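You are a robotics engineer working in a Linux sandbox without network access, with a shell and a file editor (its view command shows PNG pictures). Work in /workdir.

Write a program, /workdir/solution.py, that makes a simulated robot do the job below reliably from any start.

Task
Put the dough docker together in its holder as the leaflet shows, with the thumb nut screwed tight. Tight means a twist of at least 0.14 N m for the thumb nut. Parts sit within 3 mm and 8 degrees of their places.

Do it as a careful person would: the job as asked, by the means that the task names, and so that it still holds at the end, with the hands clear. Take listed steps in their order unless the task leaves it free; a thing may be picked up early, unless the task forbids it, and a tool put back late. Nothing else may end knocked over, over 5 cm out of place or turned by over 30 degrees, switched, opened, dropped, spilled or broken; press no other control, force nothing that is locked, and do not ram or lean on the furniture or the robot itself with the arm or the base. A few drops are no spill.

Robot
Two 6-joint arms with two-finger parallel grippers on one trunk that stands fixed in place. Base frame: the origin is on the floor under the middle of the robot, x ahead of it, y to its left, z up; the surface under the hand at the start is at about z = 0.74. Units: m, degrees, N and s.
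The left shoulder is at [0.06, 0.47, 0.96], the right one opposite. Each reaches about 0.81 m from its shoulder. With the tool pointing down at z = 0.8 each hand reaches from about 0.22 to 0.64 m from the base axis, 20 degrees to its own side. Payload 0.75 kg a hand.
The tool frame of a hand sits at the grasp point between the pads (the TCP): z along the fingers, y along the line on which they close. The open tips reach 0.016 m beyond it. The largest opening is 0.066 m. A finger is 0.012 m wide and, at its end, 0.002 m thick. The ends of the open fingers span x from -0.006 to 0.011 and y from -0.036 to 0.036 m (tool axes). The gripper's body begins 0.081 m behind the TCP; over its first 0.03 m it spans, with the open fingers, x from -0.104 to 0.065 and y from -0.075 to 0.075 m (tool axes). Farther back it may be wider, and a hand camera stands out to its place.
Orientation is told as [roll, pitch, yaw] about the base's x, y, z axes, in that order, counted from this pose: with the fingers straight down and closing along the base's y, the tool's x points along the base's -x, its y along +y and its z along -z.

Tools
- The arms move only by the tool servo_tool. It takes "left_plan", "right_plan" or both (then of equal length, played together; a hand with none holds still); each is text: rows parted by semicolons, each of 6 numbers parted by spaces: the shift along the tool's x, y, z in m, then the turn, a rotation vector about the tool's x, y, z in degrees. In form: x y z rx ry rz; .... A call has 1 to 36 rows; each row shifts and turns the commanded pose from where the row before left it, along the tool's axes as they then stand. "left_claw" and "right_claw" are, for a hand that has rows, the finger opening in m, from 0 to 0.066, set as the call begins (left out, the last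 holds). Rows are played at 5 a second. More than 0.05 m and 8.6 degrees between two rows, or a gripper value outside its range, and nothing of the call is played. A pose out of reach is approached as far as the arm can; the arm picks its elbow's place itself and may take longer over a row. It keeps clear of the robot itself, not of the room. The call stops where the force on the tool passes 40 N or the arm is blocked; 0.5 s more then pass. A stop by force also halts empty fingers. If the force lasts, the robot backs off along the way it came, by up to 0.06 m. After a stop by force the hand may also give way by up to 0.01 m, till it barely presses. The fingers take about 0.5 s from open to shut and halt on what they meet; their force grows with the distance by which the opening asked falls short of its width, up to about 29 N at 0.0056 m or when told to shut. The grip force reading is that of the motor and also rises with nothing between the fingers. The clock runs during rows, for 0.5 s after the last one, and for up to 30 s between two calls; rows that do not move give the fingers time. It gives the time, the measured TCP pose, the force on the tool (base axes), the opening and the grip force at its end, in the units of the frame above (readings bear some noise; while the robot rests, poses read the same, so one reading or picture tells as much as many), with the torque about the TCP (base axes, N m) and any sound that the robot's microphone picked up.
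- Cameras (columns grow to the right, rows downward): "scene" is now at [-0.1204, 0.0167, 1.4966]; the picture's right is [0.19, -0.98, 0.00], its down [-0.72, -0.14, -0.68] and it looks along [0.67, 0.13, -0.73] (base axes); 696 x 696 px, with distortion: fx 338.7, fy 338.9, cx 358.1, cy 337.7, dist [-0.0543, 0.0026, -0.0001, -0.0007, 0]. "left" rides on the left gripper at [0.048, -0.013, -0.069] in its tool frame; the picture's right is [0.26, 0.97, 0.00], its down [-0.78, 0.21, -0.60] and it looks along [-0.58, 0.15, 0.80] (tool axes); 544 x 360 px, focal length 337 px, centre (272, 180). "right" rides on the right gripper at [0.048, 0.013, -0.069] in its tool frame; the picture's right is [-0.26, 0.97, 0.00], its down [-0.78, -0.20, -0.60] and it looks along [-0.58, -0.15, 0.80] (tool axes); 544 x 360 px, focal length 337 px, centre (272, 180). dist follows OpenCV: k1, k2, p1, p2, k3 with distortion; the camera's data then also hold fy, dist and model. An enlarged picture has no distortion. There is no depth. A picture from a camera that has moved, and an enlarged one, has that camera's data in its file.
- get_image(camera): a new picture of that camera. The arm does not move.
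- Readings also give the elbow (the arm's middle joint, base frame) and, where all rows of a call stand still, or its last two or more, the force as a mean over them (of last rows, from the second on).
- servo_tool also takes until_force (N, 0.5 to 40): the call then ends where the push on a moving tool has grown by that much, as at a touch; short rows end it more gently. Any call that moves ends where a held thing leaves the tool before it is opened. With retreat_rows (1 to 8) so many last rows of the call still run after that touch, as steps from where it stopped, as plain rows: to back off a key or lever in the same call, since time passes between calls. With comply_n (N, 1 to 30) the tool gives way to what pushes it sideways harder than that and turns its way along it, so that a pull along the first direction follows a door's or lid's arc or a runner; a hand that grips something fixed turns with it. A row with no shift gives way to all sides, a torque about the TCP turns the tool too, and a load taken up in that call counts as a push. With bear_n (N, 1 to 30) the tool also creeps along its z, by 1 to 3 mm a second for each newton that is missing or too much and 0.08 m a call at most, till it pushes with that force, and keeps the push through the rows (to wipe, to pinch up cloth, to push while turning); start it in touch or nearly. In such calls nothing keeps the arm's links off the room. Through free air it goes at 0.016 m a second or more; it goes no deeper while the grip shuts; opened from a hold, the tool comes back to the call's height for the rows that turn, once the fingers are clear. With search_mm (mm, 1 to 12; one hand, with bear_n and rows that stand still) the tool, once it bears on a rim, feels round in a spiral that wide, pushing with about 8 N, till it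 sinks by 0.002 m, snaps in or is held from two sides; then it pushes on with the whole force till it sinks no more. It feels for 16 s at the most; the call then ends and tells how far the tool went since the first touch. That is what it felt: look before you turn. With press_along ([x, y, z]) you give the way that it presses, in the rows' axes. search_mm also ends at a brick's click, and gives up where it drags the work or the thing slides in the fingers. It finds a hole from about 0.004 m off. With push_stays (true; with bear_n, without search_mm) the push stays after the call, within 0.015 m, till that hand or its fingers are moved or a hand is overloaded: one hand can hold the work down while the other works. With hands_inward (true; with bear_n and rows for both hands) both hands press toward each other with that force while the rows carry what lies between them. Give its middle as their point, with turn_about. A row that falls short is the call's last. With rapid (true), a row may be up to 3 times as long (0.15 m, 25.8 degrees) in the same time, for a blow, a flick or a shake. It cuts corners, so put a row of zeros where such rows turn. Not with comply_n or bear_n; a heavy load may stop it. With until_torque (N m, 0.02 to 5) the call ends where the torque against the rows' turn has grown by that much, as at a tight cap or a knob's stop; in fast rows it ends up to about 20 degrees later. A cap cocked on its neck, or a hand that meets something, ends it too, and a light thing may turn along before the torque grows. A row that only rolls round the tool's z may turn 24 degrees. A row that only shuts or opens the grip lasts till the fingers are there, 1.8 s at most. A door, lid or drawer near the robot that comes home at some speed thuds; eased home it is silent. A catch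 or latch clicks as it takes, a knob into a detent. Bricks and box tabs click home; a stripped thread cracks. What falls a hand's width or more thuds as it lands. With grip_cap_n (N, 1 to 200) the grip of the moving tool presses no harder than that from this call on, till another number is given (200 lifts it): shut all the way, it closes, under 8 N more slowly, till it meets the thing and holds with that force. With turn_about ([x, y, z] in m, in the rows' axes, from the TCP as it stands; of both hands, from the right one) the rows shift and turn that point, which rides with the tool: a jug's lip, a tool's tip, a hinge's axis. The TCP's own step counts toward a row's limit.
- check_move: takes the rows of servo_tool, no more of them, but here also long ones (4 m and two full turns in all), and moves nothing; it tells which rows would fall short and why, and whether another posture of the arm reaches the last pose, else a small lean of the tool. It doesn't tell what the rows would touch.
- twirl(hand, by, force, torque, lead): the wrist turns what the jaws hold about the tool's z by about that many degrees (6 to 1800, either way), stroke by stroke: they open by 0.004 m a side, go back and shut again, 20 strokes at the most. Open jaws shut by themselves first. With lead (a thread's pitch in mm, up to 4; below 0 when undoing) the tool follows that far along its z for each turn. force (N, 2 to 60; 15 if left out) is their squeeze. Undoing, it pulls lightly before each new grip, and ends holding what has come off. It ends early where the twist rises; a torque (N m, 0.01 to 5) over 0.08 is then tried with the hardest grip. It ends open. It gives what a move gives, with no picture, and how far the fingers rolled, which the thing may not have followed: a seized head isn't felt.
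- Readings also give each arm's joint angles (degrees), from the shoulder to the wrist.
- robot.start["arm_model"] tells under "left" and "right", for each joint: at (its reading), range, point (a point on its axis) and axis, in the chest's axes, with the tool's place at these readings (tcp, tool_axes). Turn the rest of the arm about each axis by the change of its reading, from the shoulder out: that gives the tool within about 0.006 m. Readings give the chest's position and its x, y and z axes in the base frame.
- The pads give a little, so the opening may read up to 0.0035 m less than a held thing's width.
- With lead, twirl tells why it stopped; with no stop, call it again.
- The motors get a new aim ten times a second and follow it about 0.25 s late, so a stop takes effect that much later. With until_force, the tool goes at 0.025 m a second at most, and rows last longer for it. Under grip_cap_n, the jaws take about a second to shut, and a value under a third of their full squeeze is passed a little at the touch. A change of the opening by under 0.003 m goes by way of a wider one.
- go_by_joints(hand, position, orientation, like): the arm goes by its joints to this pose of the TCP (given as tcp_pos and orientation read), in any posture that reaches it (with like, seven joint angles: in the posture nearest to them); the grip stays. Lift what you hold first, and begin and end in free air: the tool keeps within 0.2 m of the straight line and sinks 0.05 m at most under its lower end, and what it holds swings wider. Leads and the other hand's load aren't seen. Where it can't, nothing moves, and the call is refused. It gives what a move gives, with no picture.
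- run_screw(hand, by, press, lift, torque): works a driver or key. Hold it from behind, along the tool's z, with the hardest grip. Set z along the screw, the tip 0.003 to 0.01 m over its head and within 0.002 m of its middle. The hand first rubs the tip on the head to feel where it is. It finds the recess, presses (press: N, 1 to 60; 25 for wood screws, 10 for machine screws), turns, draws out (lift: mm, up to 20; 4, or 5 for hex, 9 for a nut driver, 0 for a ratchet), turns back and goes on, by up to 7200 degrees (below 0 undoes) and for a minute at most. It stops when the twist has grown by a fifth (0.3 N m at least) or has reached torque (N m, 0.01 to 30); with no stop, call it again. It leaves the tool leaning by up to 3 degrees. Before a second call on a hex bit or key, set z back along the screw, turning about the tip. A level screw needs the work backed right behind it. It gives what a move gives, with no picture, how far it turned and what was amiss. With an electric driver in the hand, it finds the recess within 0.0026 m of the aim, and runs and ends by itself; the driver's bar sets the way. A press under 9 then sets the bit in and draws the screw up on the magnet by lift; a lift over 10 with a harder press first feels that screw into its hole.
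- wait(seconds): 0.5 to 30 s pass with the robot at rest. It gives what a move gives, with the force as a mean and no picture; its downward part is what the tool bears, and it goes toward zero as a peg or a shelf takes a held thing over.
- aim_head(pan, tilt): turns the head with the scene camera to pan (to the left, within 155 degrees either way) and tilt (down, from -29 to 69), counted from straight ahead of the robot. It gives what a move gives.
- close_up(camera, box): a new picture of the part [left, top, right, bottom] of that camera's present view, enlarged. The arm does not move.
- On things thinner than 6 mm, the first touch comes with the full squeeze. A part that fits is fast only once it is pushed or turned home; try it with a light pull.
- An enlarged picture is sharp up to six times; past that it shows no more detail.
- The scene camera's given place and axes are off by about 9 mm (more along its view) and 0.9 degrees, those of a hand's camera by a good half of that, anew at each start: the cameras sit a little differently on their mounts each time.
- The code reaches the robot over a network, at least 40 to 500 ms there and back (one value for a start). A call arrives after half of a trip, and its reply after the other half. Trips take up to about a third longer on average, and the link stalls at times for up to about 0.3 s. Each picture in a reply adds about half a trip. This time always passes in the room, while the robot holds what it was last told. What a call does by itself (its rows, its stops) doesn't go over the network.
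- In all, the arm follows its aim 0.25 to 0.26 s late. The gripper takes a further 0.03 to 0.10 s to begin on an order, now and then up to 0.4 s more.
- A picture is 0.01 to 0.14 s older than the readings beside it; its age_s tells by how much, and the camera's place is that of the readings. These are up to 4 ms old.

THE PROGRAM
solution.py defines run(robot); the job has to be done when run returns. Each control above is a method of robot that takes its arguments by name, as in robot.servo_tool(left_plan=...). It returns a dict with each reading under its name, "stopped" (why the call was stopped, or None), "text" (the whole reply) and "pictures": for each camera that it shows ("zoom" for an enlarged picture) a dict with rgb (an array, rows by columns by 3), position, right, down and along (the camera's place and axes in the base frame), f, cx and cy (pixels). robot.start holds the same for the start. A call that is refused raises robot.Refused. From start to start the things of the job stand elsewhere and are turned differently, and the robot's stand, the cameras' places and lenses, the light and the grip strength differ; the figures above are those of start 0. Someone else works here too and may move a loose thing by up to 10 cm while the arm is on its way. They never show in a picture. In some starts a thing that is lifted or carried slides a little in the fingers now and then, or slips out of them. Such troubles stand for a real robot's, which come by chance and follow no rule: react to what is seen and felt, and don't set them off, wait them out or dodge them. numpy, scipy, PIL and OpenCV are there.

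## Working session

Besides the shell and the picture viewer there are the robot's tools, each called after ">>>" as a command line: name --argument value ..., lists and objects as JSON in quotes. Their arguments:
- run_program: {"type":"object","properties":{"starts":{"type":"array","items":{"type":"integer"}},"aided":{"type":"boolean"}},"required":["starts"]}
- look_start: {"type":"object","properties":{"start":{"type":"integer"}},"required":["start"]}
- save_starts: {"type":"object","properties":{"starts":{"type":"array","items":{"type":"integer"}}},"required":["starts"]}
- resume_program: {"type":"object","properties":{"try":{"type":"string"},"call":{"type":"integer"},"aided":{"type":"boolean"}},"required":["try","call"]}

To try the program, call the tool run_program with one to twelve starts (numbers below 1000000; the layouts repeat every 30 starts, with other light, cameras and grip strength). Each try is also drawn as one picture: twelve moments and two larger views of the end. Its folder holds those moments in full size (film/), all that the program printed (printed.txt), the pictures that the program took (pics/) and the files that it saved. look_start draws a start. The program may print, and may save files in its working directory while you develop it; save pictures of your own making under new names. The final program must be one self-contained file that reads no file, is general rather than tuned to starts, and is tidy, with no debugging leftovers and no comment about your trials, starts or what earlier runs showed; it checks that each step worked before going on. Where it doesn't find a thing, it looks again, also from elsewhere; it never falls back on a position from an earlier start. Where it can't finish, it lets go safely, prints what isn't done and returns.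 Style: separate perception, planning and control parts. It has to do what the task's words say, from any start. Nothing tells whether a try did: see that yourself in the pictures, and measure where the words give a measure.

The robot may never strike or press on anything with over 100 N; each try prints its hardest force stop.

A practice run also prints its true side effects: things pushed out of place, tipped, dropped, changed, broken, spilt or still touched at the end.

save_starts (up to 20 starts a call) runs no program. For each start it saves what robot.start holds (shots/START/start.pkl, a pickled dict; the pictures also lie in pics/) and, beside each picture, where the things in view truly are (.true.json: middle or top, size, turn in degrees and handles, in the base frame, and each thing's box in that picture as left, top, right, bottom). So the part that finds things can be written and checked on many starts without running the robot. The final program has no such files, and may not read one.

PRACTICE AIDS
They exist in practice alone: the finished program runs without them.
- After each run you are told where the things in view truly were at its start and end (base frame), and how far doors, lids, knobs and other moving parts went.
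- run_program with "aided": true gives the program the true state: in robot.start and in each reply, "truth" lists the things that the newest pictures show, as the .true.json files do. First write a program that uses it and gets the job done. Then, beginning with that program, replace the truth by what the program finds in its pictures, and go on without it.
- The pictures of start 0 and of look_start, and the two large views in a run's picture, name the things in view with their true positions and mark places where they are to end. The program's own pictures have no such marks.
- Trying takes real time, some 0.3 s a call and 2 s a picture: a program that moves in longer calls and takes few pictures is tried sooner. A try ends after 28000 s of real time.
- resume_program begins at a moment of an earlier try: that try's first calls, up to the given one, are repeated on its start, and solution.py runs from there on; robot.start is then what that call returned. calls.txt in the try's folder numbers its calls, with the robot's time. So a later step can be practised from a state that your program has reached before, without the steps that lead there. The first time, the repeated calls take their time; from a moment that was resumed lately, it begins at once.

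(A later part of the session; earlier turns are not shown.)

>>> run_program --starts '[4,7,10,15,17,11,13,16,18,19,30,32]' --aided true

```text
start 4: the program ran to its end; ended at 1370 s after 663 calls; force stops 0; side effects: none; picture: runs/022_start4/film.png
truly, at the start (base frame, m): end bush middle [0.598, -0.101, 0.745], turned -85.0 degrees; pin wheel middle [0.44, 0.15, 0.746], turned -180.0 degrees; wheel spacer middle [0.408, -0.163, 0.745], turned -121.0 degrees; pin wheel middle [0.384, 0.271, 0.746], turned -23.0 degrees; wheel spacer middle [0.645, -0.076, 0.745], turned -171.0 degrees; pin wheel middle [0.491, 0.266, 0.746], turned 20.0 degrees; wheel spacer middle [0.431, 0.0, 0.745], turned 114.0 degrees; pin wheel middle [0.321, -0.112, 0.746], turned 24.0 degrees; wheel spacer middle [0.576, 0.03, 0.745], turned 2.0 degrees; pin wheel middle [0.666, 0.231, 0.746], turned -81.0 degrees; pin wheel middle [0.536, 0.105, 0.746], turned 49.0 degrees; end bush middle [0.314, -0.203, 0.745], turned -176.0 degrees; thumb nut middle [0.463, -0.374, 0.75], turned -33.0 degrees; docker frame middle [0.5, -0.126, 0.842], turned -90.0 degrees; tomato dip middle [0.44, 0.355, 0.755], turned -90.0 degrees; herb dip middle [0.53, 0.355, 0.755], turned -90.0 degrees
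truly, at the end (base frame, m): end bush middle [0.498, -0.031, 0.915], turned -131.0 degrees; pin wheel middle [0.499, -0.031, 0.838], turned -115.0 degrees; wheel spacer middle [0.499, -0.03, 0.806], turned -7.0 degrees; pin wheel middle [0.499, -0.03, 0.817], turned -178.0 degrees; wheel spacer middle [0.498, -0.031, 0.893], turned 167.0 degrees; pin wheel middle [0.499, -0.031, 0.86], turned -120.0 degrees; wheel spacer middle [0.499, -0.031, 0.827], turned -180.0 degrees; pin wheel middle [0.499, -0.03, 0.795], turned -122.0 degrees; wheel spacer middle [0.498, -0.031, 0.871], turned 36.0 degrees; pin wheel middle [0.498, -0.031, 0.904], turned -180.0 degrees; wheel spacer middle [0.498, -0.03, 0.849], turned 147.0 degrees; pin wheel middle [0.498, -0.03, 0.882], turned -26.0 degrees; end bush middle [0.499, -0.03, 0.783], turned -2.0 degrees; thumb nut middle [0.497, -0.031, 0.934], turned 117.0 degrees; heart batter mould middle [0.387, -0.58, 0.759], turned -82.0 degrees; pizza box front wall middle [0.36, 0.56, 0.741], turned to -0.0 degrees (shut 90.0, open 0.0)
truly, parts that move: pizza box front wall turns from 90 (shut) to 0 (open) degrees: -0 at the start, -0 to -0 on the way, -0 at the end; pizza box wall top turns from 90 (shut) to 0 (open) degrees: -0 at the start, -0 to -0 on the way, -0 at the end; pizza box inner wall turns from 90 (shut) to 0 (open) degrees: 0 at the start, 0 to 0 on the way, 0 at the end; pizza box right lid wing turns from 90 (shut) to 0 (open) degrees: 0 at the start, 0 to 0 on the way, 0 at the end
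Done: the docker is put together and its thumb nut is tight.

start 7: the program ran to its end; ended at 1377 s after 833 calls; force stops 0; side effects: none; picture: runs/022_start7/film.png
truly, at the start (base frame, m): end bush middle [0.367, -0.193, 0.745], turned 121.0 degrees; pin wheel middle [0.326, 0.091, 0.746], turned 96.0 degrees; wheel spacer middle [0.379, -0.07, 0.745], turned -89.0 degrees; pin wheel middle [0.358, 0.189, 0.746], turned -37.0 degrees; wheel spacer middle [0.307, -0.196, 0.745], turned 20.0 degrees; pin wheel middle [0.536, 0.171, 0.746], turned 0.0 degrees; wheel spacer middle [0.564, -0.057, 0.745], turned -173.0 degrees; pin wheel middle [0.274, -0.011, 0.746], turned -143.0 degrees; wheel spacer middle [0.514, -0.215, 0.745], turned 150.0 degrees; pin wheel middle [0.334, 0.282, 0.746], turned 3.0 degrees; wheel spacer middle [0.443, -0.221, 0.745], turned -127.0 degrees; pin wheel middle [0.523, -0.136, 0.746], turned -106.0 degrees; end bush middle [0.234, -0.257, 0.745], turned -91.0 degrees; thumb nut middle [0.353, -0.249, 0.75], turned 24.0 degrees; docker frame middle [0.45, -0.076, 0.842], turned -90.0 degrees
truly, at the end (base frame, m): end bush middle [0.45, 0.02, 0.783], turned 171.0 degrees; pin wheel middle [0.451, 0.02, 0.795], turned 59.0 degrees; wheel spacer middle [0.451, 0.02, 0.827], turned -41.0 degrees; pin wheel middle [0.451, 0.02, 0.86], turned 64.0 degrees; wheel spacer middle [0.45, 0.02, 0.806], turned 143.0 degrees; pin wheel middle [0.451, 0.02, 0.882], turned -89.0 degrees; wheel spacer middle [0.451, 0.02, 0.893], turned 143.0 degrees; pin wheel middle [0.451, 0.02, 0.817], turned 155.0 degrees; wheel spacer middle [0.451, 0.02, 0.849], turned 38.0 degrees; pin wheel middle [0.451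, 0.02, 0.838], turned -148.0 degrees; pin wheel middle [0.451, 0.02, 0.904], turned -151.0 degrees; end bush middle [0.451, 0.02, 0.915], turned 115.0 degrees; thumb nut middle [0.452, 0.019, 0.934], turned 163.0 degrees; heart batter mould middle [0.337, -0.53, 0.759], turned -82.0 degrees; pizza box front wall middle [0.31, 0.61, 0.741], turned to -0.0 degrees (shut 90.0, open 0.0); pizza box middle [0.406, 0.61, 0.741], turned -90.0 degrees
truly, parts that move: pizza box front wall turns from 90 (shut) to 0 (open) degrees: -0 at the start, -0 to -0 on the way, -0 at the end
Done: the docker is put together and its thumb nut is tight.

start 10: the program ran to its end; ended at 1468 s after 705 calls; force stops 0; side effects: none; picture: runs/022_start10/film.png
truly, at the start (base frame, m): end bush middle [0.51, -0.221, 0.745], turned -48.0 degrees; pin wheel middle [0.265, 0.198, 0.746], turned 49.0 degrees; wheel spacer middle [0.221, 0.065, 0.745], turned 82.0 degrees; pin wheel middle [0.227, 0.319, 0.746], turned 133.0 degrees; wheel spacer middle [0.565, 0.303, 0.745], turned -38.0 degrees; pin wheel middle [0.473, 0.068, 0.746], turned 11.0 degrees; wheel spacer middle [0.473, 0.225, 0.745], turned -171.0 degrees; pin wheel middle [0.42, 0.345, 0.746], turned -128.0 degrees; wheel spacer middle [0.369, -0.171, 0.745], turned -156.0 degrees; pin wheel middle [0.383, 0.221, 0.746], turned 119.0 degrees; wheel spacer middle [0.311, 0.012, 0.745], turned 26.0 degrees; pin wheel middle [0.306, 0.416, 0.746], turned 23.0 degrees; end bush middle [0.386, -0.22, 0.745], turned 134.0 degrees; thumb nut middle [0.525, 0.002, 0.75], turned 97.0 degrees; docker frame middle [0.4, 0.024, 0.842], turned -90.0 degrees; flower batter mould middle [0.375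, -0.34, 0.759], turned -110.0 degrees
truly, at the end (base frame, m): end bush middle [0.401, 0.12, 0.915], turned 28.0 degrees; pin wheel middle [0.401, 0.119, 0.817], turned 151.0 degrees; wheel spacer middle [0.401, 0.12, 0.827], turned -83.0 degrees; pin wheel middle [0.401, 0.12, 0.904], turned -28.0 degrees; pin wheel middle [0.401, 0.12, 0.882], turned 71.0 degrees; wheel spacer middle [0.4, 0.12, 0.806], turned -31.0 degrees; pin wheel middle [0.401, 0.12, 0.795], turned -30.0 degrees; wheel spacer middle [0.401, 0.12, 0.893], turned 116.0 degrees; pin wheel middle [0.4, 0.12, 0.838], turned -177.0 degrees; wheel spacer middle [0.4, 0.12, 0.871], turned -125.0 degrees; pin wheel middle [0.4, 0.12, 0.86], turned -149.0 degrees; end bush middle [0.4, 0.12, 0.783], turned -122.0 degrees; thumb nut middle [0.401, 0.12, 0.934], turned 45.0 degrees; rosette board middle [0.4, -0.63, 0.754], turned -90.0 degrees; pizza box right side middle [0.356, 0.593, 0.741], turned to 0.0 degrees (shut 90.0, open 0.0); tomato dip middle [0.34, 0.505, 0.755], turned -90.0 degrees
truly, parts that move: pizza box right side turns from 90 (shut) to 0 (open) degrees: 0 at the start, 0 to 0 on the way, 0 at the end; pizza box right lid wing turns from 90 (shut) to 0 (open) degrees: 0 at the start, 0 to 0 on the way, 0 at the end
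Done: the docker is put together and its thumb nut is tight.

start 15: the program ran to its end; ended at 1541 s after 902 calls; force stops 0; side effects: none; picture: runs/022_start15/film.png
truly, at the start (base frame, m): end bush middle [0.384, 0.054, 0.745], turned 7.0 degrees; pin wheel middle [0.341, 0.229, 0.746], turned 171.0 degrees; wheel spacer middle [0.385, -0.215, 0.745], turned 12.0 degrees; pin wheel middle [0.483, 0.306, 0.746], turned -138.0 degrees; wheel spacer middle [0.509, -0.216, 0.745], turned 34.0 degrees; pin wheel middle [0.621, -0.071, 0.746], turned -174.0 degrees; wheel spacer middle [0.311, -0.239, 0.745], turned -77.0 degrees; pin wheel middle [0.35, 0.146, 0.746], turned -165.0 degrees; wheel spacer middle [0.302, -0.055, 0.745], turned 176.0 degrees; pin wheel middle [0.429, -0.09, 0.746], turned 135.0 degrees; wheel spacer middle [0.485, 0.16, 0.745], turned 132.0 degrees; pin wheel middle [0.575, 0.191, 0.746], turned 32.0 degrees; end bush middle [0.563, 0.032, 0.745], turned 5.0 degrees; thumb nut middle [0.557, -0.243, 0.75], turned -91.0 degrees; docker frame middle [0.5, -0.026, 0.842], turned -90.0 degrees; tomato dip middle [0.44, 0.455, 0.755], turned -90.0 degrees
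truly, at the end (base frame, m): end bush middle [0.501, 0.069, 0.783], turned -67.0 degrees; pin wheel middle [0.501, 0.069, 0.795], turned -60.0 degrees; wheel spacer middle [0.503, 0.069, 0.893], turned 145.0 degrees; pin wheel middle [0.502, 0.069, 0.838], turned 26.0 degrees; pin wheel middle [0.503, 0.069, 0.882], turned 28.0 degrees; wheel spacer middle [0.503, 0.069, 0.871], turned -95.0 degrees; pin wheel middle [0.501, 0.07, 0.817], turned 0.0 degrees; wheel spacer middle [0.502, 0.069, 0.849], turned -143.0 degrees; pin wheel middle [0.503, 0.069, 0.904], turned 150.0 degrees; wheel spacer middle [0.501, 0.069, 0.806], turned -180.0 degrees; pin wheel middle [0.502, 0.069, 0.86], turned 117.0 degrees; end bush middle [0.504, 0.069, 0.915], turned -9.0 degrees; thumb nut middle [0.504, 0.07, 0.934], turned -21.0 degrees; pizza box front wall middle [0.36, 0.66, 0.741], turned to -0.0 degrees (shut 90.0, open 0.0); pizza box wall top middle [0.336, 0.66, 0.741], turned to -0.0 degrees (shut 90.0, open 0.0); pizza box inner wall middle [0.313, 0.66, 0.741], turned to 0.0 degrees (shut 90.0, open 0.0)
truly, parts that move: pizza box front wall turns from 90 (shut) to 0 (open) degrees: -0 at the start, -0 to -0 on the way, -0 at the end; pizza box wall top turns from 90 (shut) to 0 (open) degrees: -0 at the start, -0 to -0 on the way, -0 at the end; pizza box inner wall turns from 90 (shut) to 0 (open) degrees: 0 at the start, 0 to 0 on the way, 0 at the end
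Done: the docker is put together and its thumb nut is tight.

start 17: the program ran to its end; ended at 1285 s after 732 calls; force stops 0; side effects: none; picture: runs/022_start17/film.png
truly, at the start (base frame, m): end bush middle [0.355, -0.268, 0.745], turned -113.0 degrees; pin wheel middle [0.294, 0.003, 0.746], turned -13.0 degrees; wheel spacer middle [0.317, 0.197, 0.745], turned -124.0 degrees; pin wheel middle [0.291, 0.319, 0.746], turned 159.0 degrees; wheel spacer middle [0.551, 0.14, 0.745], turned -32.0 degrees; pin wheel middle [0.282, 0.127, 0.746], turned 143.0 degrees; wheel spacer middle [0.405, -0.131, 0.745], turned -90.0 degrees; pin wheel middle [0.718, 0.25, 0.746], turned -84.0 degrees; wheel spacer middle [0.355, -0.184, 0.745], turned 165.0 degrees; pin wheel middle [0.52, -0.093, 0.746], turned -98.0 degrees; wheel spacer middle [0.275, -0.215, 0.745], turned 111.0 degrees; pin wheel middle [0.411, 0.165, 0.746], turned -11.0 degrees; end bush middle [0.411, -0.264, 0.745], turned -26.0 degrees; thumb nut middle [0.488, -0.278, 0.75], turned -40.0 degrees; docker frame middle [0.45, -0.076, 0.842], turned -90.0 degrees
truly, at the end (base frame, m): end bush middle [0.451, 0.02, 0.783], turned -43.0 degrees; pin wheel middle [0.451, 0.02, 0.795], turned -62.0 degrees; wheel spacer middle [0.452, 0.02, 0.849], turned -15.0 degrees; pin wheel middle [0.452, 0.02, 0.86], turned -27.0 degrees; wheel spacer middle [0.452, 0.019, 0.871], turned -14.0 degrees; pin wheel middle [0.451, 0.02, 0.817], turned 118.0 degrees; pin wheel middle [0.452, 0.02, 0.882], turned -146.0 degrees; pin wheel middle [0.452, 0.02, 0.904], turned 146.0 degrees; wheel spacer middle [0.451, 0.02, 0.806], turned -19.0 degrees; pin wheel middle [0.452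, 0.02, 0.838], turned 93.0 degrees; end bush middle [0.453, 0.02, 0.915], turned -7.0 degrees; thumb nut middle [0.453, 0.019, 0.934], turned 156.0 degrees; heart batter mould middle [0.337, -0.53, 0.759], turned -82.0 degrees; pizza box front wall middle [0.31, 0.61, 0.741], turned to -0.0 degrees (shut 90.0, open 0.0); pizza box middle [0.406, 0.61, 0.741], turned -90.0 degrees; pizza box wall top middle [0.286, 0.61, 0.741], turned to -0.0 degrees (shut 90.0, open 0.0)
truly, parts that move: pizza box front wall turns from 90 (shut) to 0 (open) degrees: -0 at the start, -0 to -0 on the way, -0 at the end; pizza box right front ear turns from 90 (shut) to 0 (open) degrees: 0 at the start, 0 to 0 on the way, 0 at the end; pizza box right lid wing turns from 90 (shut) to 0 (open) degrees: 0 at the start, 0 to 0 on the way, 0 at the end; pizza box wall top turns from 90 (shut) to 0 (open) degrees: -0 at the start, -0 to -0 on the way, -0 at the end
Done: the docker is put together and its thumb nut is tight.

start 11: the program ran to its end; ended at 1190 s after 639 calls; force stops 0; side effects: none; picture: runs/022_start11/film.png
truly, at the start (base frame, m): end bush middle [0.463, -0.294, 0.745], turned -137.0 degrees; pin wheel middle [0.327, -0.069, 0.746], turned -102.0 degrees; wheel spacer middle [0.323, 0.028, 0.745], turned -71.0 degrees; pin wheel middle [0.437, 0.075, 0.746], turned 6.0 degrees; wheel spacer middle [0.404, -0.399, 0.745], turned -39.0 degrees; pin wheel middle [0.28, -0.224, 0.746], turned -25.0 degrees; wheel spacer middle [0.322, -0.353, 0.745], turned 104.0 degrees; pin wheel middle [0.25, 0.094, 0.746], turned 130.0 degrees; wheel spacer middle [0.461, -0.206, 0.745], turned 110.0 degrees; pin wheel middle [0.419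, -0.016, 0.746], turned -127.0 degrees; wheel spacer middle [0.5, -0.39, 0.745], turned 3.0 degrees; pin wheel middle [0.479, -0.127, 0.746], turned 6.0 degrees; end bush middle [0.274, -0.368, 0.745], turned -29.0 degrees; thumb nut middle [0.348, -0.421, 0.75], turned -168.0 degrees; docker frame middle [0.4, -0.226, 0.842], turned -90.0 degrees; pizza box middle [0.356, 0.46, 0.741], turned -90.0 degrees
truly, at the end (base frame, m): end bush middle [0.397, -0.131, 0.915], turned -115.0 degrees; pin wheel middle [0.399, -0.131, 0.795], turned -32.0 degrees; wheel spacer middle [0.399, -0.131, 0.806], turned -91.0 degrees; pin wheel middle [0.398, -0.13, 0.86], turned 93.0 degrees; wheel spacer middle [0.398, -0.131, 0.871], turned -165.0 degrees; pin wheel middle [0.399, -0.13, 0.838], turned 91.0 degrees; wheel spacer middle [0.398, -0.131, 0.893], turned 65.0 degrees; pin wheel middle [0.398, -0.131, 0.882], turned 123.0 degrees; wheel spacer middle [0.398, -0.131, 0.827], turned 146.0 degrees; pin wheel middle [0.399, -0.131, 0.817], turned -112.0 degrees; pin wheel middle [0.397, -0.131, 0.904], turned -122.0 degrees; end bush middle [0.399, -0.131, 0.783], turned -137.0 degrees; thumb nut middle [0.397, -0.131, 0.934], turned 11.0 degrees; flower batter mould middle [0.375, -0.59, 0.759], turned -110.0 degrees; pinwheel middle [0.43, 0.666, 0.754], turned 175.0 degrees; pizza box left side middle [0.356, 0.577, 0.741], turned to 0.0 degrees (shut 90.0, open 0.0)
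truly, parts that move: pizza box left side turns from 90 (shut) to 0 (open) degrees: 0 at the start, 0 to 0 on the way, 0 at the end
Done: the docker is put together and its thumb nut is tight.

start 13: the program ran to its end; ended at 1908 s after 749 calls; force stops 0; side effects: none; picture: runs/022_start13/film.png
truly, at the start (base frame, m): end bush middle [0.401, -0.19, 0.745], turned 100.0 degrees; pin wheel middle [0.279, -0.068, 0.746], turned 33.0 degrees; wheel spacer middle [0.284, 0.019, 0.745], turned 118.0 degrees; pin wheel middle [0.281, 0.198, 0.746], turned 33.0 degrees; wheel spacer middle [0.508, -0.089, 0.745], turned -68.0 degrees; pin wheel middle [0.496, 0.325, 0.746], turned 1.0 degrees; wheel spacer middle [0.3, -0.226, 0.745], turned -177.0 degrees; pin wheel middle [0.42, 0.147, 0.746], turned 95.0 degrees; wheel spacer middle [0.609, 0.108, 0.745], turned -152.0 degrees; pin wheel middle [0.515, 0.039, 0.746], turned -100.0 degrees; wheel spacer middle [0.472, -0.29, 0.745], turned -41.0 degrees; pin wheel middle [0.538, 0.15, 0.746], turned -13.0 degrees; end bush middle [0.519, -0.173, 0.745], turned -19.0 degrees; thumb nut middle [0.583, -0.211, 0.75], turned -129.0 degrees; docker frame middle [0.45, -0.076, 0.842], turned -90.0 degrees; flower batter mould middle [0.425, -0.44, 0.759], turned -110.0 degrees
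truly, at the end (base frame, m): end bush middle [0.401, -0.19, 0.745], turned 100.0 degrees; pin wheel middle [0.449, 0.02, 0.795], turned -2.0 degrees; pin wheel middle [0.449, 0.02, 0.838], turned 122.0 degrees; wheel spacer middle [0.45, 0.02, 0.893], turned -150.0 degrees; pin wheel middle [0.45, 0.02, 0.86], turned -139.0 degrees; wheel spacer middle [0.45, 0.02, 0.849], turned -37.0 degrees; pin wheel middle [0.449, 0.021, 0.882], turned -26.0 degrees; wheel spacer middle [0.45, 0.02, 0.827], turned 152.0 degrees; wheel spacer middle [0.45, 0.021, 0.871], turned 146.0 degrees; pin wheel middle [0.449, 0.02, 0.817], turned -2.0 degrees; end bush middle [0.449, 0.02, 0.783], turned -116.0 degrees; thumb nut middle [0.583, -0.211, 0.75], turned -129.0 degrees; heart batter mould middle [0.337, -0.53, 0.759], turned -82.0 degrees; pizza box front wall middle [0.31, 0.61, 0.741], turned to -0.0 degrees (shut 90.0, open 0.0); pizza box middle [0.406, 0.61, 0.741], turned -90.0 degrees; pizza box wall top middle [0.286, 0.61, 0.741], turned to -0.0 degrees (shut 90.0, open 0.0)
truly, parts that move: pizza box front wall turns from 90 (shut) to 0 (open) degrees: -0 at the start, -0 to -0 on the way, -0 at the end; pizza box right back ear turns from 90 (shut) to 0 (open) degrees: 0 at the start, 0 to 0 on the way, 0 at the end; pizza box wall top turns from 90 (shut) to 0 (open) degrees: -0 at the start, -0 to -0 on the way, -0 at the end; pizza box inner wall turns from 90 (shut) to 0 (open) degrees: 0 at the start, 0 to 0 on the way, 0 at the end; pizza box left side turns from 90 (shut) to 0 (open) degrees: 0 at the start, 0 to 0 on the way, 0 at the end; pizza box right side turns from 90 (shut) to 0 (open) degrees: 0 at the start, 0 to 0 on the way, 0 at the end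; pizza box right front ear turns from 90 (shut) to 0 (open) degrees: 0 at the start, 0 to 0 on the way, 0 at the end; pizza box left front ear turns from 90 (shut) to 0 (open) degrees: 0 at the start, 0 to 0 on the way, 0 at the end
Not done, as there is no pin wheel to be had. Still to do: put on the pin wheel, end bush, thumb nut; tighten the thumb nut.

start 16: the program ran to its end; ended at 1154 s after 639 calls; force stops 0; side effects: none; picture: runs/022_start16/film.png
truly, at the start (base frame, m): end bush middle [0.344, -0.204, 0.745], turned -179.0 degrees; pin wheel middle [0.412, 0.272, 0.746], turned 148.0 degrees; wheel spacer middle [0.378, -0.102, 0.745], turned 131.0 degrees; pin wheel middle [0.455, 0.105, 0.746], turned 94.0 degrees; wheel spacer middle [0.562, -0.045, 0.745], turned -92.0 degrees; pin wheel middle [0.295, 0.042, 0.746], turned 151.0 degrees; wheel spacer middle [0.59, 0.083, 0.745], turned 95.0 degrees; pin wheel middle [0.281, 0.211, 0.746], turned -76.0 degrees; wheel spacer middle [0.551, -0.173, 0.745], turned -154.0 degrees; pin wheel middle [0.371, 0.138, 0.746], turned 104.0 degrees; wheel spacer middle [0.298, -0.086, 0.745], turned -22.0 degrees; pin wheel middle [0.512, 0.273, 0.746], turned 150.0 degrees; end bush middle [0.568, -0.101, 0.745], turned 40.0 degrees; thumb nut middle [0.288, -0.169, 0.75], turned 31.0 degrees; docker frame middle [0.45, -0.076, 0.842], turned -90.0 degrees; flower batter mould middle [0.425, -0.44, 0.759], turned -110.0 degrees
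truly, at the end (base frame, m): end bush middle [0.449, 0.02, 0.783], turned -101.0 degrees; pin wheel middle [0.448, 0.02, 0.882], turned -116.0 degrees; wheel spacer middle [0.448, 0.02, 0.849], turned 142.0 degrees; pin wheel middle [0.447, 0.02, 0.904], turned 121.0 degrees; wheel spacer middle [0.447, 0.02, 0.893], turned -142.0 degrees; pin wheel middle [0.449, 0.02, 0.795], turned 118.0 degrees; wheel spacer middle [0.449, 0.02, 0.827], turned 76.0 degrees; pin wheel middle [0.449, 0.02, 0.817], turned 28.0 degrees; wheel spacer middle [0.448, 0.02, 0.871], turned 130.0 degrees; pin wheel middle [0.448, 0.02, 0.86], turned -176.0 degrees; wheel spacer middle [0.449, 0.02, 0.806], turned 106.0 degrees; pin wheel middle [0.448, 0.02, 0.838], turned 36.0 degrees; end bush middle [0.447, 0.019, 0.915], turned -21.0 degrees; thumb nut middle [0.447, 0.019, 0.934], turned -61.0 degrees; heart batter mould middle [0.337, -0.53, 0.759], turned -82.0 degrees; pizza box front wall middle [0.31, 0.61, 0.741], turned to -0.0 degrees (shut 90.0, open 0.0)
truly, parts that move: pizza box front wall turns from 90 (shut) to 0 (open) degrees: -0 at the start, -0 to -0 on the way, -0 at the end
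Done: the docker is put together and its thumb nut is tight.

start 18: the program ran to its end; ended at 1165 s after 589 calls; force stops 0; side effects: none; picture: runs/022_start18/film.png
truly, at the start (base frame, m): end bush middle [0.426, -0.172, 0.745], turned 135.0 degrees; pin wheel middle [0.342, 0.244, 0.746], turned 146.0 degrees; pin wheel middle [0.226, 0.359, 0.746], turned 10.0 degrees; wheel spacer middle [0.27, 0.172, 0.745], turned -87.0 degrees; pin wheel middle [0.444, 0.164, 0.746], turned 179.0 degrees; wheel spacer middle [0.351, -0.243, 0.745], turned 25.0 degrees; pin wheel middle [0.408, 0.339, 0.746], turned 75.0 degrees; wheel spacer middle [0.373, 0.154, 0.745], turned 174.0 degrees; pin wheel middle [0.517, 0.016, 0.746], turned -79.0 degrees; pin wheel middle [0.559, 0.367, 0.746], turned 95.0 degrees; end bush middle [0.35, -0.123, 0.745], turned -66.0 degrees; thumb nut middle [0.335, 0.011, 0.75], turned -80.0 degrees; docker frame middle [0.4, -0.026, 0.842], turned -90.0 degrees; flower batter mould middle [0.375, -0.39, 0.759], turned -110.0 degrees; dough docker leaflet middle [0.702, 0.04, 0.873], turned -97.0 degrees
truly, at the end (base frame, m): end bush middle [0.399, 0.07, 0.915], turned 50.0 degrees; pin wheel middle [0.399, 0.069, 0.817], turned -120.0 degrees; wheel spacer middle [0.399, 0.07, 0.893], turned -18.0 degrees; pin wheel middle [0.399, 0.069, 0.882], turned 150.0 degrees; wheel spacer middle [0.399, 0.069, 0.806], turned 24.0 degrees; pin wheel middle [0.399, 0.069, 0.838], turned -92.0 degrees; wheel spacer middle [0.399, 0.069, 0.871], turned 154.0 degrees; pin wheel middle [0.4, 0.069, 0.795], turned 180.0 degrees; wheel spacer middle [0.4, 0.069, 0.827], turned -120.0 degrees; pin wheel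 middle [0.399, 0.069, 0.904], turned -124.0 degrees; wheel spacer middle [0.399, 0.069, 0.849], turned -65.0 degrees; pin wheel middle [0.399, 0.069, 0.86], turned -65.0 degrees; end bush middle [0.4, 0.07, 0.783], turned 149.0 degrees; thumb nut middle [0.398, 0.069, 0.934], turned -16.0 degrees; pizza box middle [0.356, 0.66, 0.741], turned -90.0 degrees; pizza box right side middle [0.356, 0.543, 0.741], turned to 0.0 degrees (shut 90.0, open 0.0)
truly, parts that move: pizza box right side turns from 90 (shut) to 0 (open) degrees: 0 at the start, 0 to 0 on the way, 0 at the end; pizza box back wall turns from 90 (shut) to 0 (open) degrees: -0 at the start, -0 to -0 on the way, -0 at the end; pizza box front wall turns from 90 (shut) to 0 (open) degrees: -0 at the start, -0 to -0 on the way, -0 at the end; pizza box right lid wing turns from 90 (shut) to 0 (open) degrees: 0 at the start, 0 to 0 on the way, 0 at the end; pizza box right front ear turns from 90 (shut) to 0 (open) degrees: 0 at the start, 0 to 0 on the way, 0 at the end
Done: the docker is put together and its thumb nut is tight.

start 19: the program ran to its end; ended at 1175 s after 674 calls; force stops 0; side effects: none; picture: runs/022_start19/film.png
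truly, at the start (base frame, m): end bush middle [0.501, 0.123, 0.745], turned 116.0 degrees; pin wheel middle [0.366, 0.248, 0.746], turned 111.0 degrees; wheel spacer middle [0.363, 0.051, 0.745], turned -129.0 degrees; pin wheel middle [0.383, 0.337, 0.746], turned -70.0 degrees; wheel spacer middle [0.613, 0.168, 0.745], turned -107.0 degrees; pin wheel middle [0.275, 0.282, 0.746], turned 39.0 degrees; wheel spacer middle [0.333, -0.21, 0.745], turned 28.0 degrees; pin wheel middle [0.59, 0.075, 0.746], turned -117.0 degrees; wheel spacer middle [0.512, -0.069, 0.745], turned -170.0 degrees; pin wheel middle [0.34, 0.141, 0.746], turned 91.0 degrees; wheel spacer middle [0.299, -0.075, 0.745], turned 140.0 degrees; pin wheel middle [0.568, 0.395, 0.746], turned -163.0 degrees; end bush middle [0.363, -0.028, 0.745], turned 152.0 degrees; thumb nut middle [0.383, -0.225, 0.75], turned 87.0 degrees; docker frame middle [0.45, 0.024, 0.842], turned -90.0 degrees; flower batter mould middle [0.425, -0.34, 0.759], turned -110.0 degrees
truly, at the end (base frame, m): end bush middle [0.451, 0.121, 0.783], turned -164.0 degrees; pin wheel middle [0.451, 0.121, 0.795], turned -92.0 degrees; wheel spacer middle [0.452, 0.121, 0.827], turned 168.0 degrees; pin wheel middle [0.451, 0.12, 0.817], turned 93.0 degrees; pin wheel middle [0.452, 0.121, 0.86], turned -146.0 degrees; wheel spacer middle [0.452, 0.121, 0.893], turned 88.0 degrees; pin wheel middle [0.453, 0.121, 0.904], turned -92.0 degrees; wheel spacer middle [0.451, 0.121, 0.806], turned -32.0 degrees; pin wheel middle [0.452, 0.121, 0.882], turned 36.0 degrees; wheel spacer middle [0.452, 0.121, 0.871], turned -150.0 degrees; pin wheel middle [0.451, 0.121, 0.838], turned 124.0 degrees; end bush middle [0.453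, 0.121, 0.915], turned 161.0 degrees; thumb nut middle [0.453, 0.12, 0.934], turned -26.0 degrees; pizza box right side middle [0.406, 0.593, 0.741], turned to 0.0 degrees (shut 90.0, open 0.0); pizza box right front ear middle [0.308, 0.594, 0.741], turned to 0.0 degrees (shut 90.0, open 0.0); tomato dip middle [0.39, 0.505, 0.755], turned -90.0 degrees
truly, parts that move: pizza box right front ear turns from 90 (shut) to 0 (open) degrees: 0 at the start, 0 to 0 on the way, 0 at the end; pizza box right side turns from 90 (shut) to 0 (open) degrees: 0 at the start, 0 to 0 on the way, 0 at the end
Done: the docker is put together and its thumb nut is tight.

start 30: the program ran to its end; ended at 1250 s after 665 calls; force stops 0; side effects: none; picture: runs/022_start30/film.png
truly, at the start (base frame, m): end bush middle [0.599, -0.159, 0.745], turned 2.0 degrees; pin wheel middle [0.222, 0.221, 0.746], turned -2.0 degrees; wheel spacer middle [0.269, 0.471, 0.745], turned 8.0 degrees; pin wheel middle [0.369, 0.412, 0.746], turned 83.0 degrees; wheel spacer middle [0.327, 0.273, 0.745], turned -48.0 degrees; pin wheel middle [0.453, 0.236, 0.746], turned 40.0 degrees; wheel spacer middle [0.38, -0.11, 0.745], turned 77.0 degrees; pin wheel middle [0.509, 0.425, 0.746], turned -175.0 degrees; wheel spacer middle [0.267, 0.095, 0.745], turned -99.0 degrees; pin wheel middle [0.542, 0.229, 0.746], turned 96.0 degrees; wheel spacer middle [0.513, 0.055, 0.745], turned 0.0 degrees; pin wheel middle [0.233, 0.309, 0.746], turned -74.0 degrees; end bush middle [0.255, -0.132, 0.745], turned -15.0 degrees; thumb nut middle [0.319, -0.024, 0.75], turned -105.0 degrees; docker frame middle [0.4, 0.074, 0.842], turned -90.0 degrees; flower batter mould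 middle [0.375, -0.29, 0.759], turned -110.0 degrees
truly, at the end (base frame, m): pin wheel middle [0.397, 0.17, 0.904], turned -120.0 degrees; pin wheel middle [0.399, 0.17, 0.795], turned -115.0 degrees; pin wheel middle [0.398, 0.17, 0.86], turned 0.0 degrees; pin wheel middle [0.399, 0.17, 0.817], turned -1.0 degrees; pin wheel middle [0.398, 0.17, 0.838], turned -147.0 degrees; pin wheel middle [0.398, 0.17, 0.882], turned -69.0 degrees; end bush middle [0.398, 0.17, 0.915], turned -20.0 degrees; thumb nut middle [0.398, 0.17, 0.934], turned 30.0 degrees; rosette board middle [0.4, -0.58, 0.754], turned -90.0 degrees; tomato dip middle [0.34, 0.555, 0.755], turned -90.0 degrees; herb dip middle [0.43, 0.555, 0.755], turned -90.0 degrees; pizza box right side middle [0.356, 0.643, 0.741], turned to 0.0 degrees (shut 90.0, open 0.0); pizza box right front ear middle [0.258, 0.644, 0.741], turned to 0.0 degrees (shut 90.0, open 0.0); pizza box right back ear middle [0.452, 0.644, 0.741], turned to 0.0 degrees (shut 90.0, open 0.0); pizza box middle [0.356, 0.76, 0.741], turned -90.0 degrees; pizza box front wall middle [0.26, 0.76, 0.741], turned to -0.0 degrees (shut 90.0, open 0.0)
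truly, parts that move: pizza box right front ear turns from 90 (shut) to 0 (open) degrees: 0 at the start, 0 to 0 on the way, 0 at the end; pizza box right side turns from 90 (shut) to 0 (open) degrees: 0 at the start, 0 to 0 on the way, 0 at the end; pizza box right back ear turns from 90 (shut) to 0 (open) degrees: 0 at the start, 0 to 0 on the way, 0 at the end; pizza box front wall turns from 90 (shut) to 0 (open) degrees: -0 at the start, -0 to -0 on the way, -0 at the end
Done: the docker is put together and its thumb nut is tight.

start 32: the program ran to its end; ended at 797 s after 408 calls; force stops 0; side effects: none; picture: runs/022_start32/film.png
truly, at the start (base frame, m): end bush middle [0.527, -0.127, 0.745], turned -98.0 degrees; pin wheel middle [0.589, 0.168, 0.746], turned 98.0 degrees; wheel spacer middle [0.523, 0.038, 0.745], turned 81.0 degrees; pin wheel middle [0.277, 0.224, 0.746], turned -78.0 degrees; wheel spacer middle [0.342, 0.001, 0.745], turned 130.0 degrees; pin wheel middle [0.479, 0.43, 0.746], turned -99.0 degrees; wheel spacer middle [0.39, 0.029, 0.745], turned -104.0 degrees; pin wheel middle [0.373, 0.168, 0.746], turned 6.0 degrees; wheel spacer middle [0.334, -0.084, 0.745], turned -56.0 degrees; pin wheel middle [0.47, 0.25, 0.746], turned 86.0 degrees; wheel spacer middle [0.657, -0.141, 0.745], turned 98.0 degrees; pin wheel middle [0.478, 0.326, 0.746], turned -7.0 degrees; end bush middle [0.595, -0.025, 0.745], turned 96.0 degrees; thumb nut middle [0.512, 0.109, 0.75], turned 55.0 degrees; docker frame middle [0.45, 0.074, 0.842], turned -90.0 degrees; flower batter mould middle [0.425, -0.29, 0.759], turned -110.0 degrees
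truly, at the end (base frame, m): end bush middle [0.31, -0.155, 0.745], turned 80.0 degrees; pin wheel middle [0.452, 0.169, 0.86], turned 151.0 degrees; wheel spacer middle [0.451, 0.169, 0.806], turned 120.0 degrees; pin wheel middle [0.451, 0.169, 0.795], turned 94.0 degrees; pin wheel middle [0.452, 0.17, 0.838], turned 179.0 degrees; wheel spacer middle [0.453, 0.169, 0.871], turned -35.0 degrees; pin wheel middle [0.373, 0.168, 0.746], turned 6.0 degrees; wheel spacer middle [0.451, 0.17, 0.827], turned -28.0 degrees; pin wheel middle [0.453, 0.17, 0.882], turned -179.0 degrees; wheel spacer middle [0.735, -0.168, 0.745], turned 114.0 degrees; pin wheel middle [0.451, 0.169, 0.817], turned 126.0 degrees; thumb nut middle [0.392, 0.25, 0.75], turned 62.0 degrees; tomato dip middle [0.39, 0.555, 0.755], turned -90.0 degrees; pizza box right front ear middle [0.308, 0.644, 0.741], turned to 0.0 degrees (shut 90.0, open 0.0); pizza box right side middle [0.406, 0.643, 0.741], turned to 0.0 degrees (shut 90.0, open 0.0); rosette board middle [0.45, -0.58, 0.754], turned -90.0 degrees
truly, parts that move: pizza box right front ear turns from 90 (shut) to 0 (open) degrees: 0 at the start, 0 to 0 on the way, 0 at the end; pizza box right side turns from 90 (shut) to 0 (open) degrees: 0 at the start, 0 to 0 on the way, 0 at the end
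Not done, as there is no wheel spacer to be had. Still to do: put on the wheel spacer, pin wheel, end bush, thumb nut; tighten the thumb nut.
```

```bash
cd /workdir; ls; wc -l dev/src/*.py; cat dev/tr.sh; cat dev/build.sh
```

```text
__pycache__
dev
pics
runs
shots
solution.py
start0
   319 dev/src/10_geometry.py
   241 dev/src/20_outline.py
   117 dev/src/22_shapes.py
   189 dev/src/24_cameras.py
   148 dev/src/26_survey.py
   357 dev/src/40_planning.py
   142 dev/src/42_strategy.py
   190 dev/src/50_control.py
   280 dev/src/52_hand.py
   125 dev/src/53_nut.py
   147 dev/src/54_survey.py
   127 dev/src/60_job.py
  2382 total
#!/bin/bash
# tr.sh RUN [from to] : compact trace
f=$(ls -d /workdir/runs/$1* | head -1)/trace.txt
awk -v a=${2:-0} -v b=${3:-99999} '{n=substr($0,2,4)+0; if(n>=a&&n<=b)print}' $f | sed -E "s/array\(//g; s/np.float64\(([^)]*)\)/\1/g; s/\]\)/]/g; s/, +/ /g; s/ +/ /g; s/\[ /[/g; s/ \]/]/g; s/'//g" | cut -c1-${W:-170}
#!/bin/bash
# build.sh "[experiment.py ...]" [RUN CALL] : dev build into solution.py
cd /workdir
cat dev/src/*.py $1 dev/harness.py > solution.py
if [ -n "$2" ]; then echo "RESUME = ('$2', $3)" >> solution.py; else echo "RESUME = None" >> solution.py; fi
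python3 -m py_compile solution.py
```

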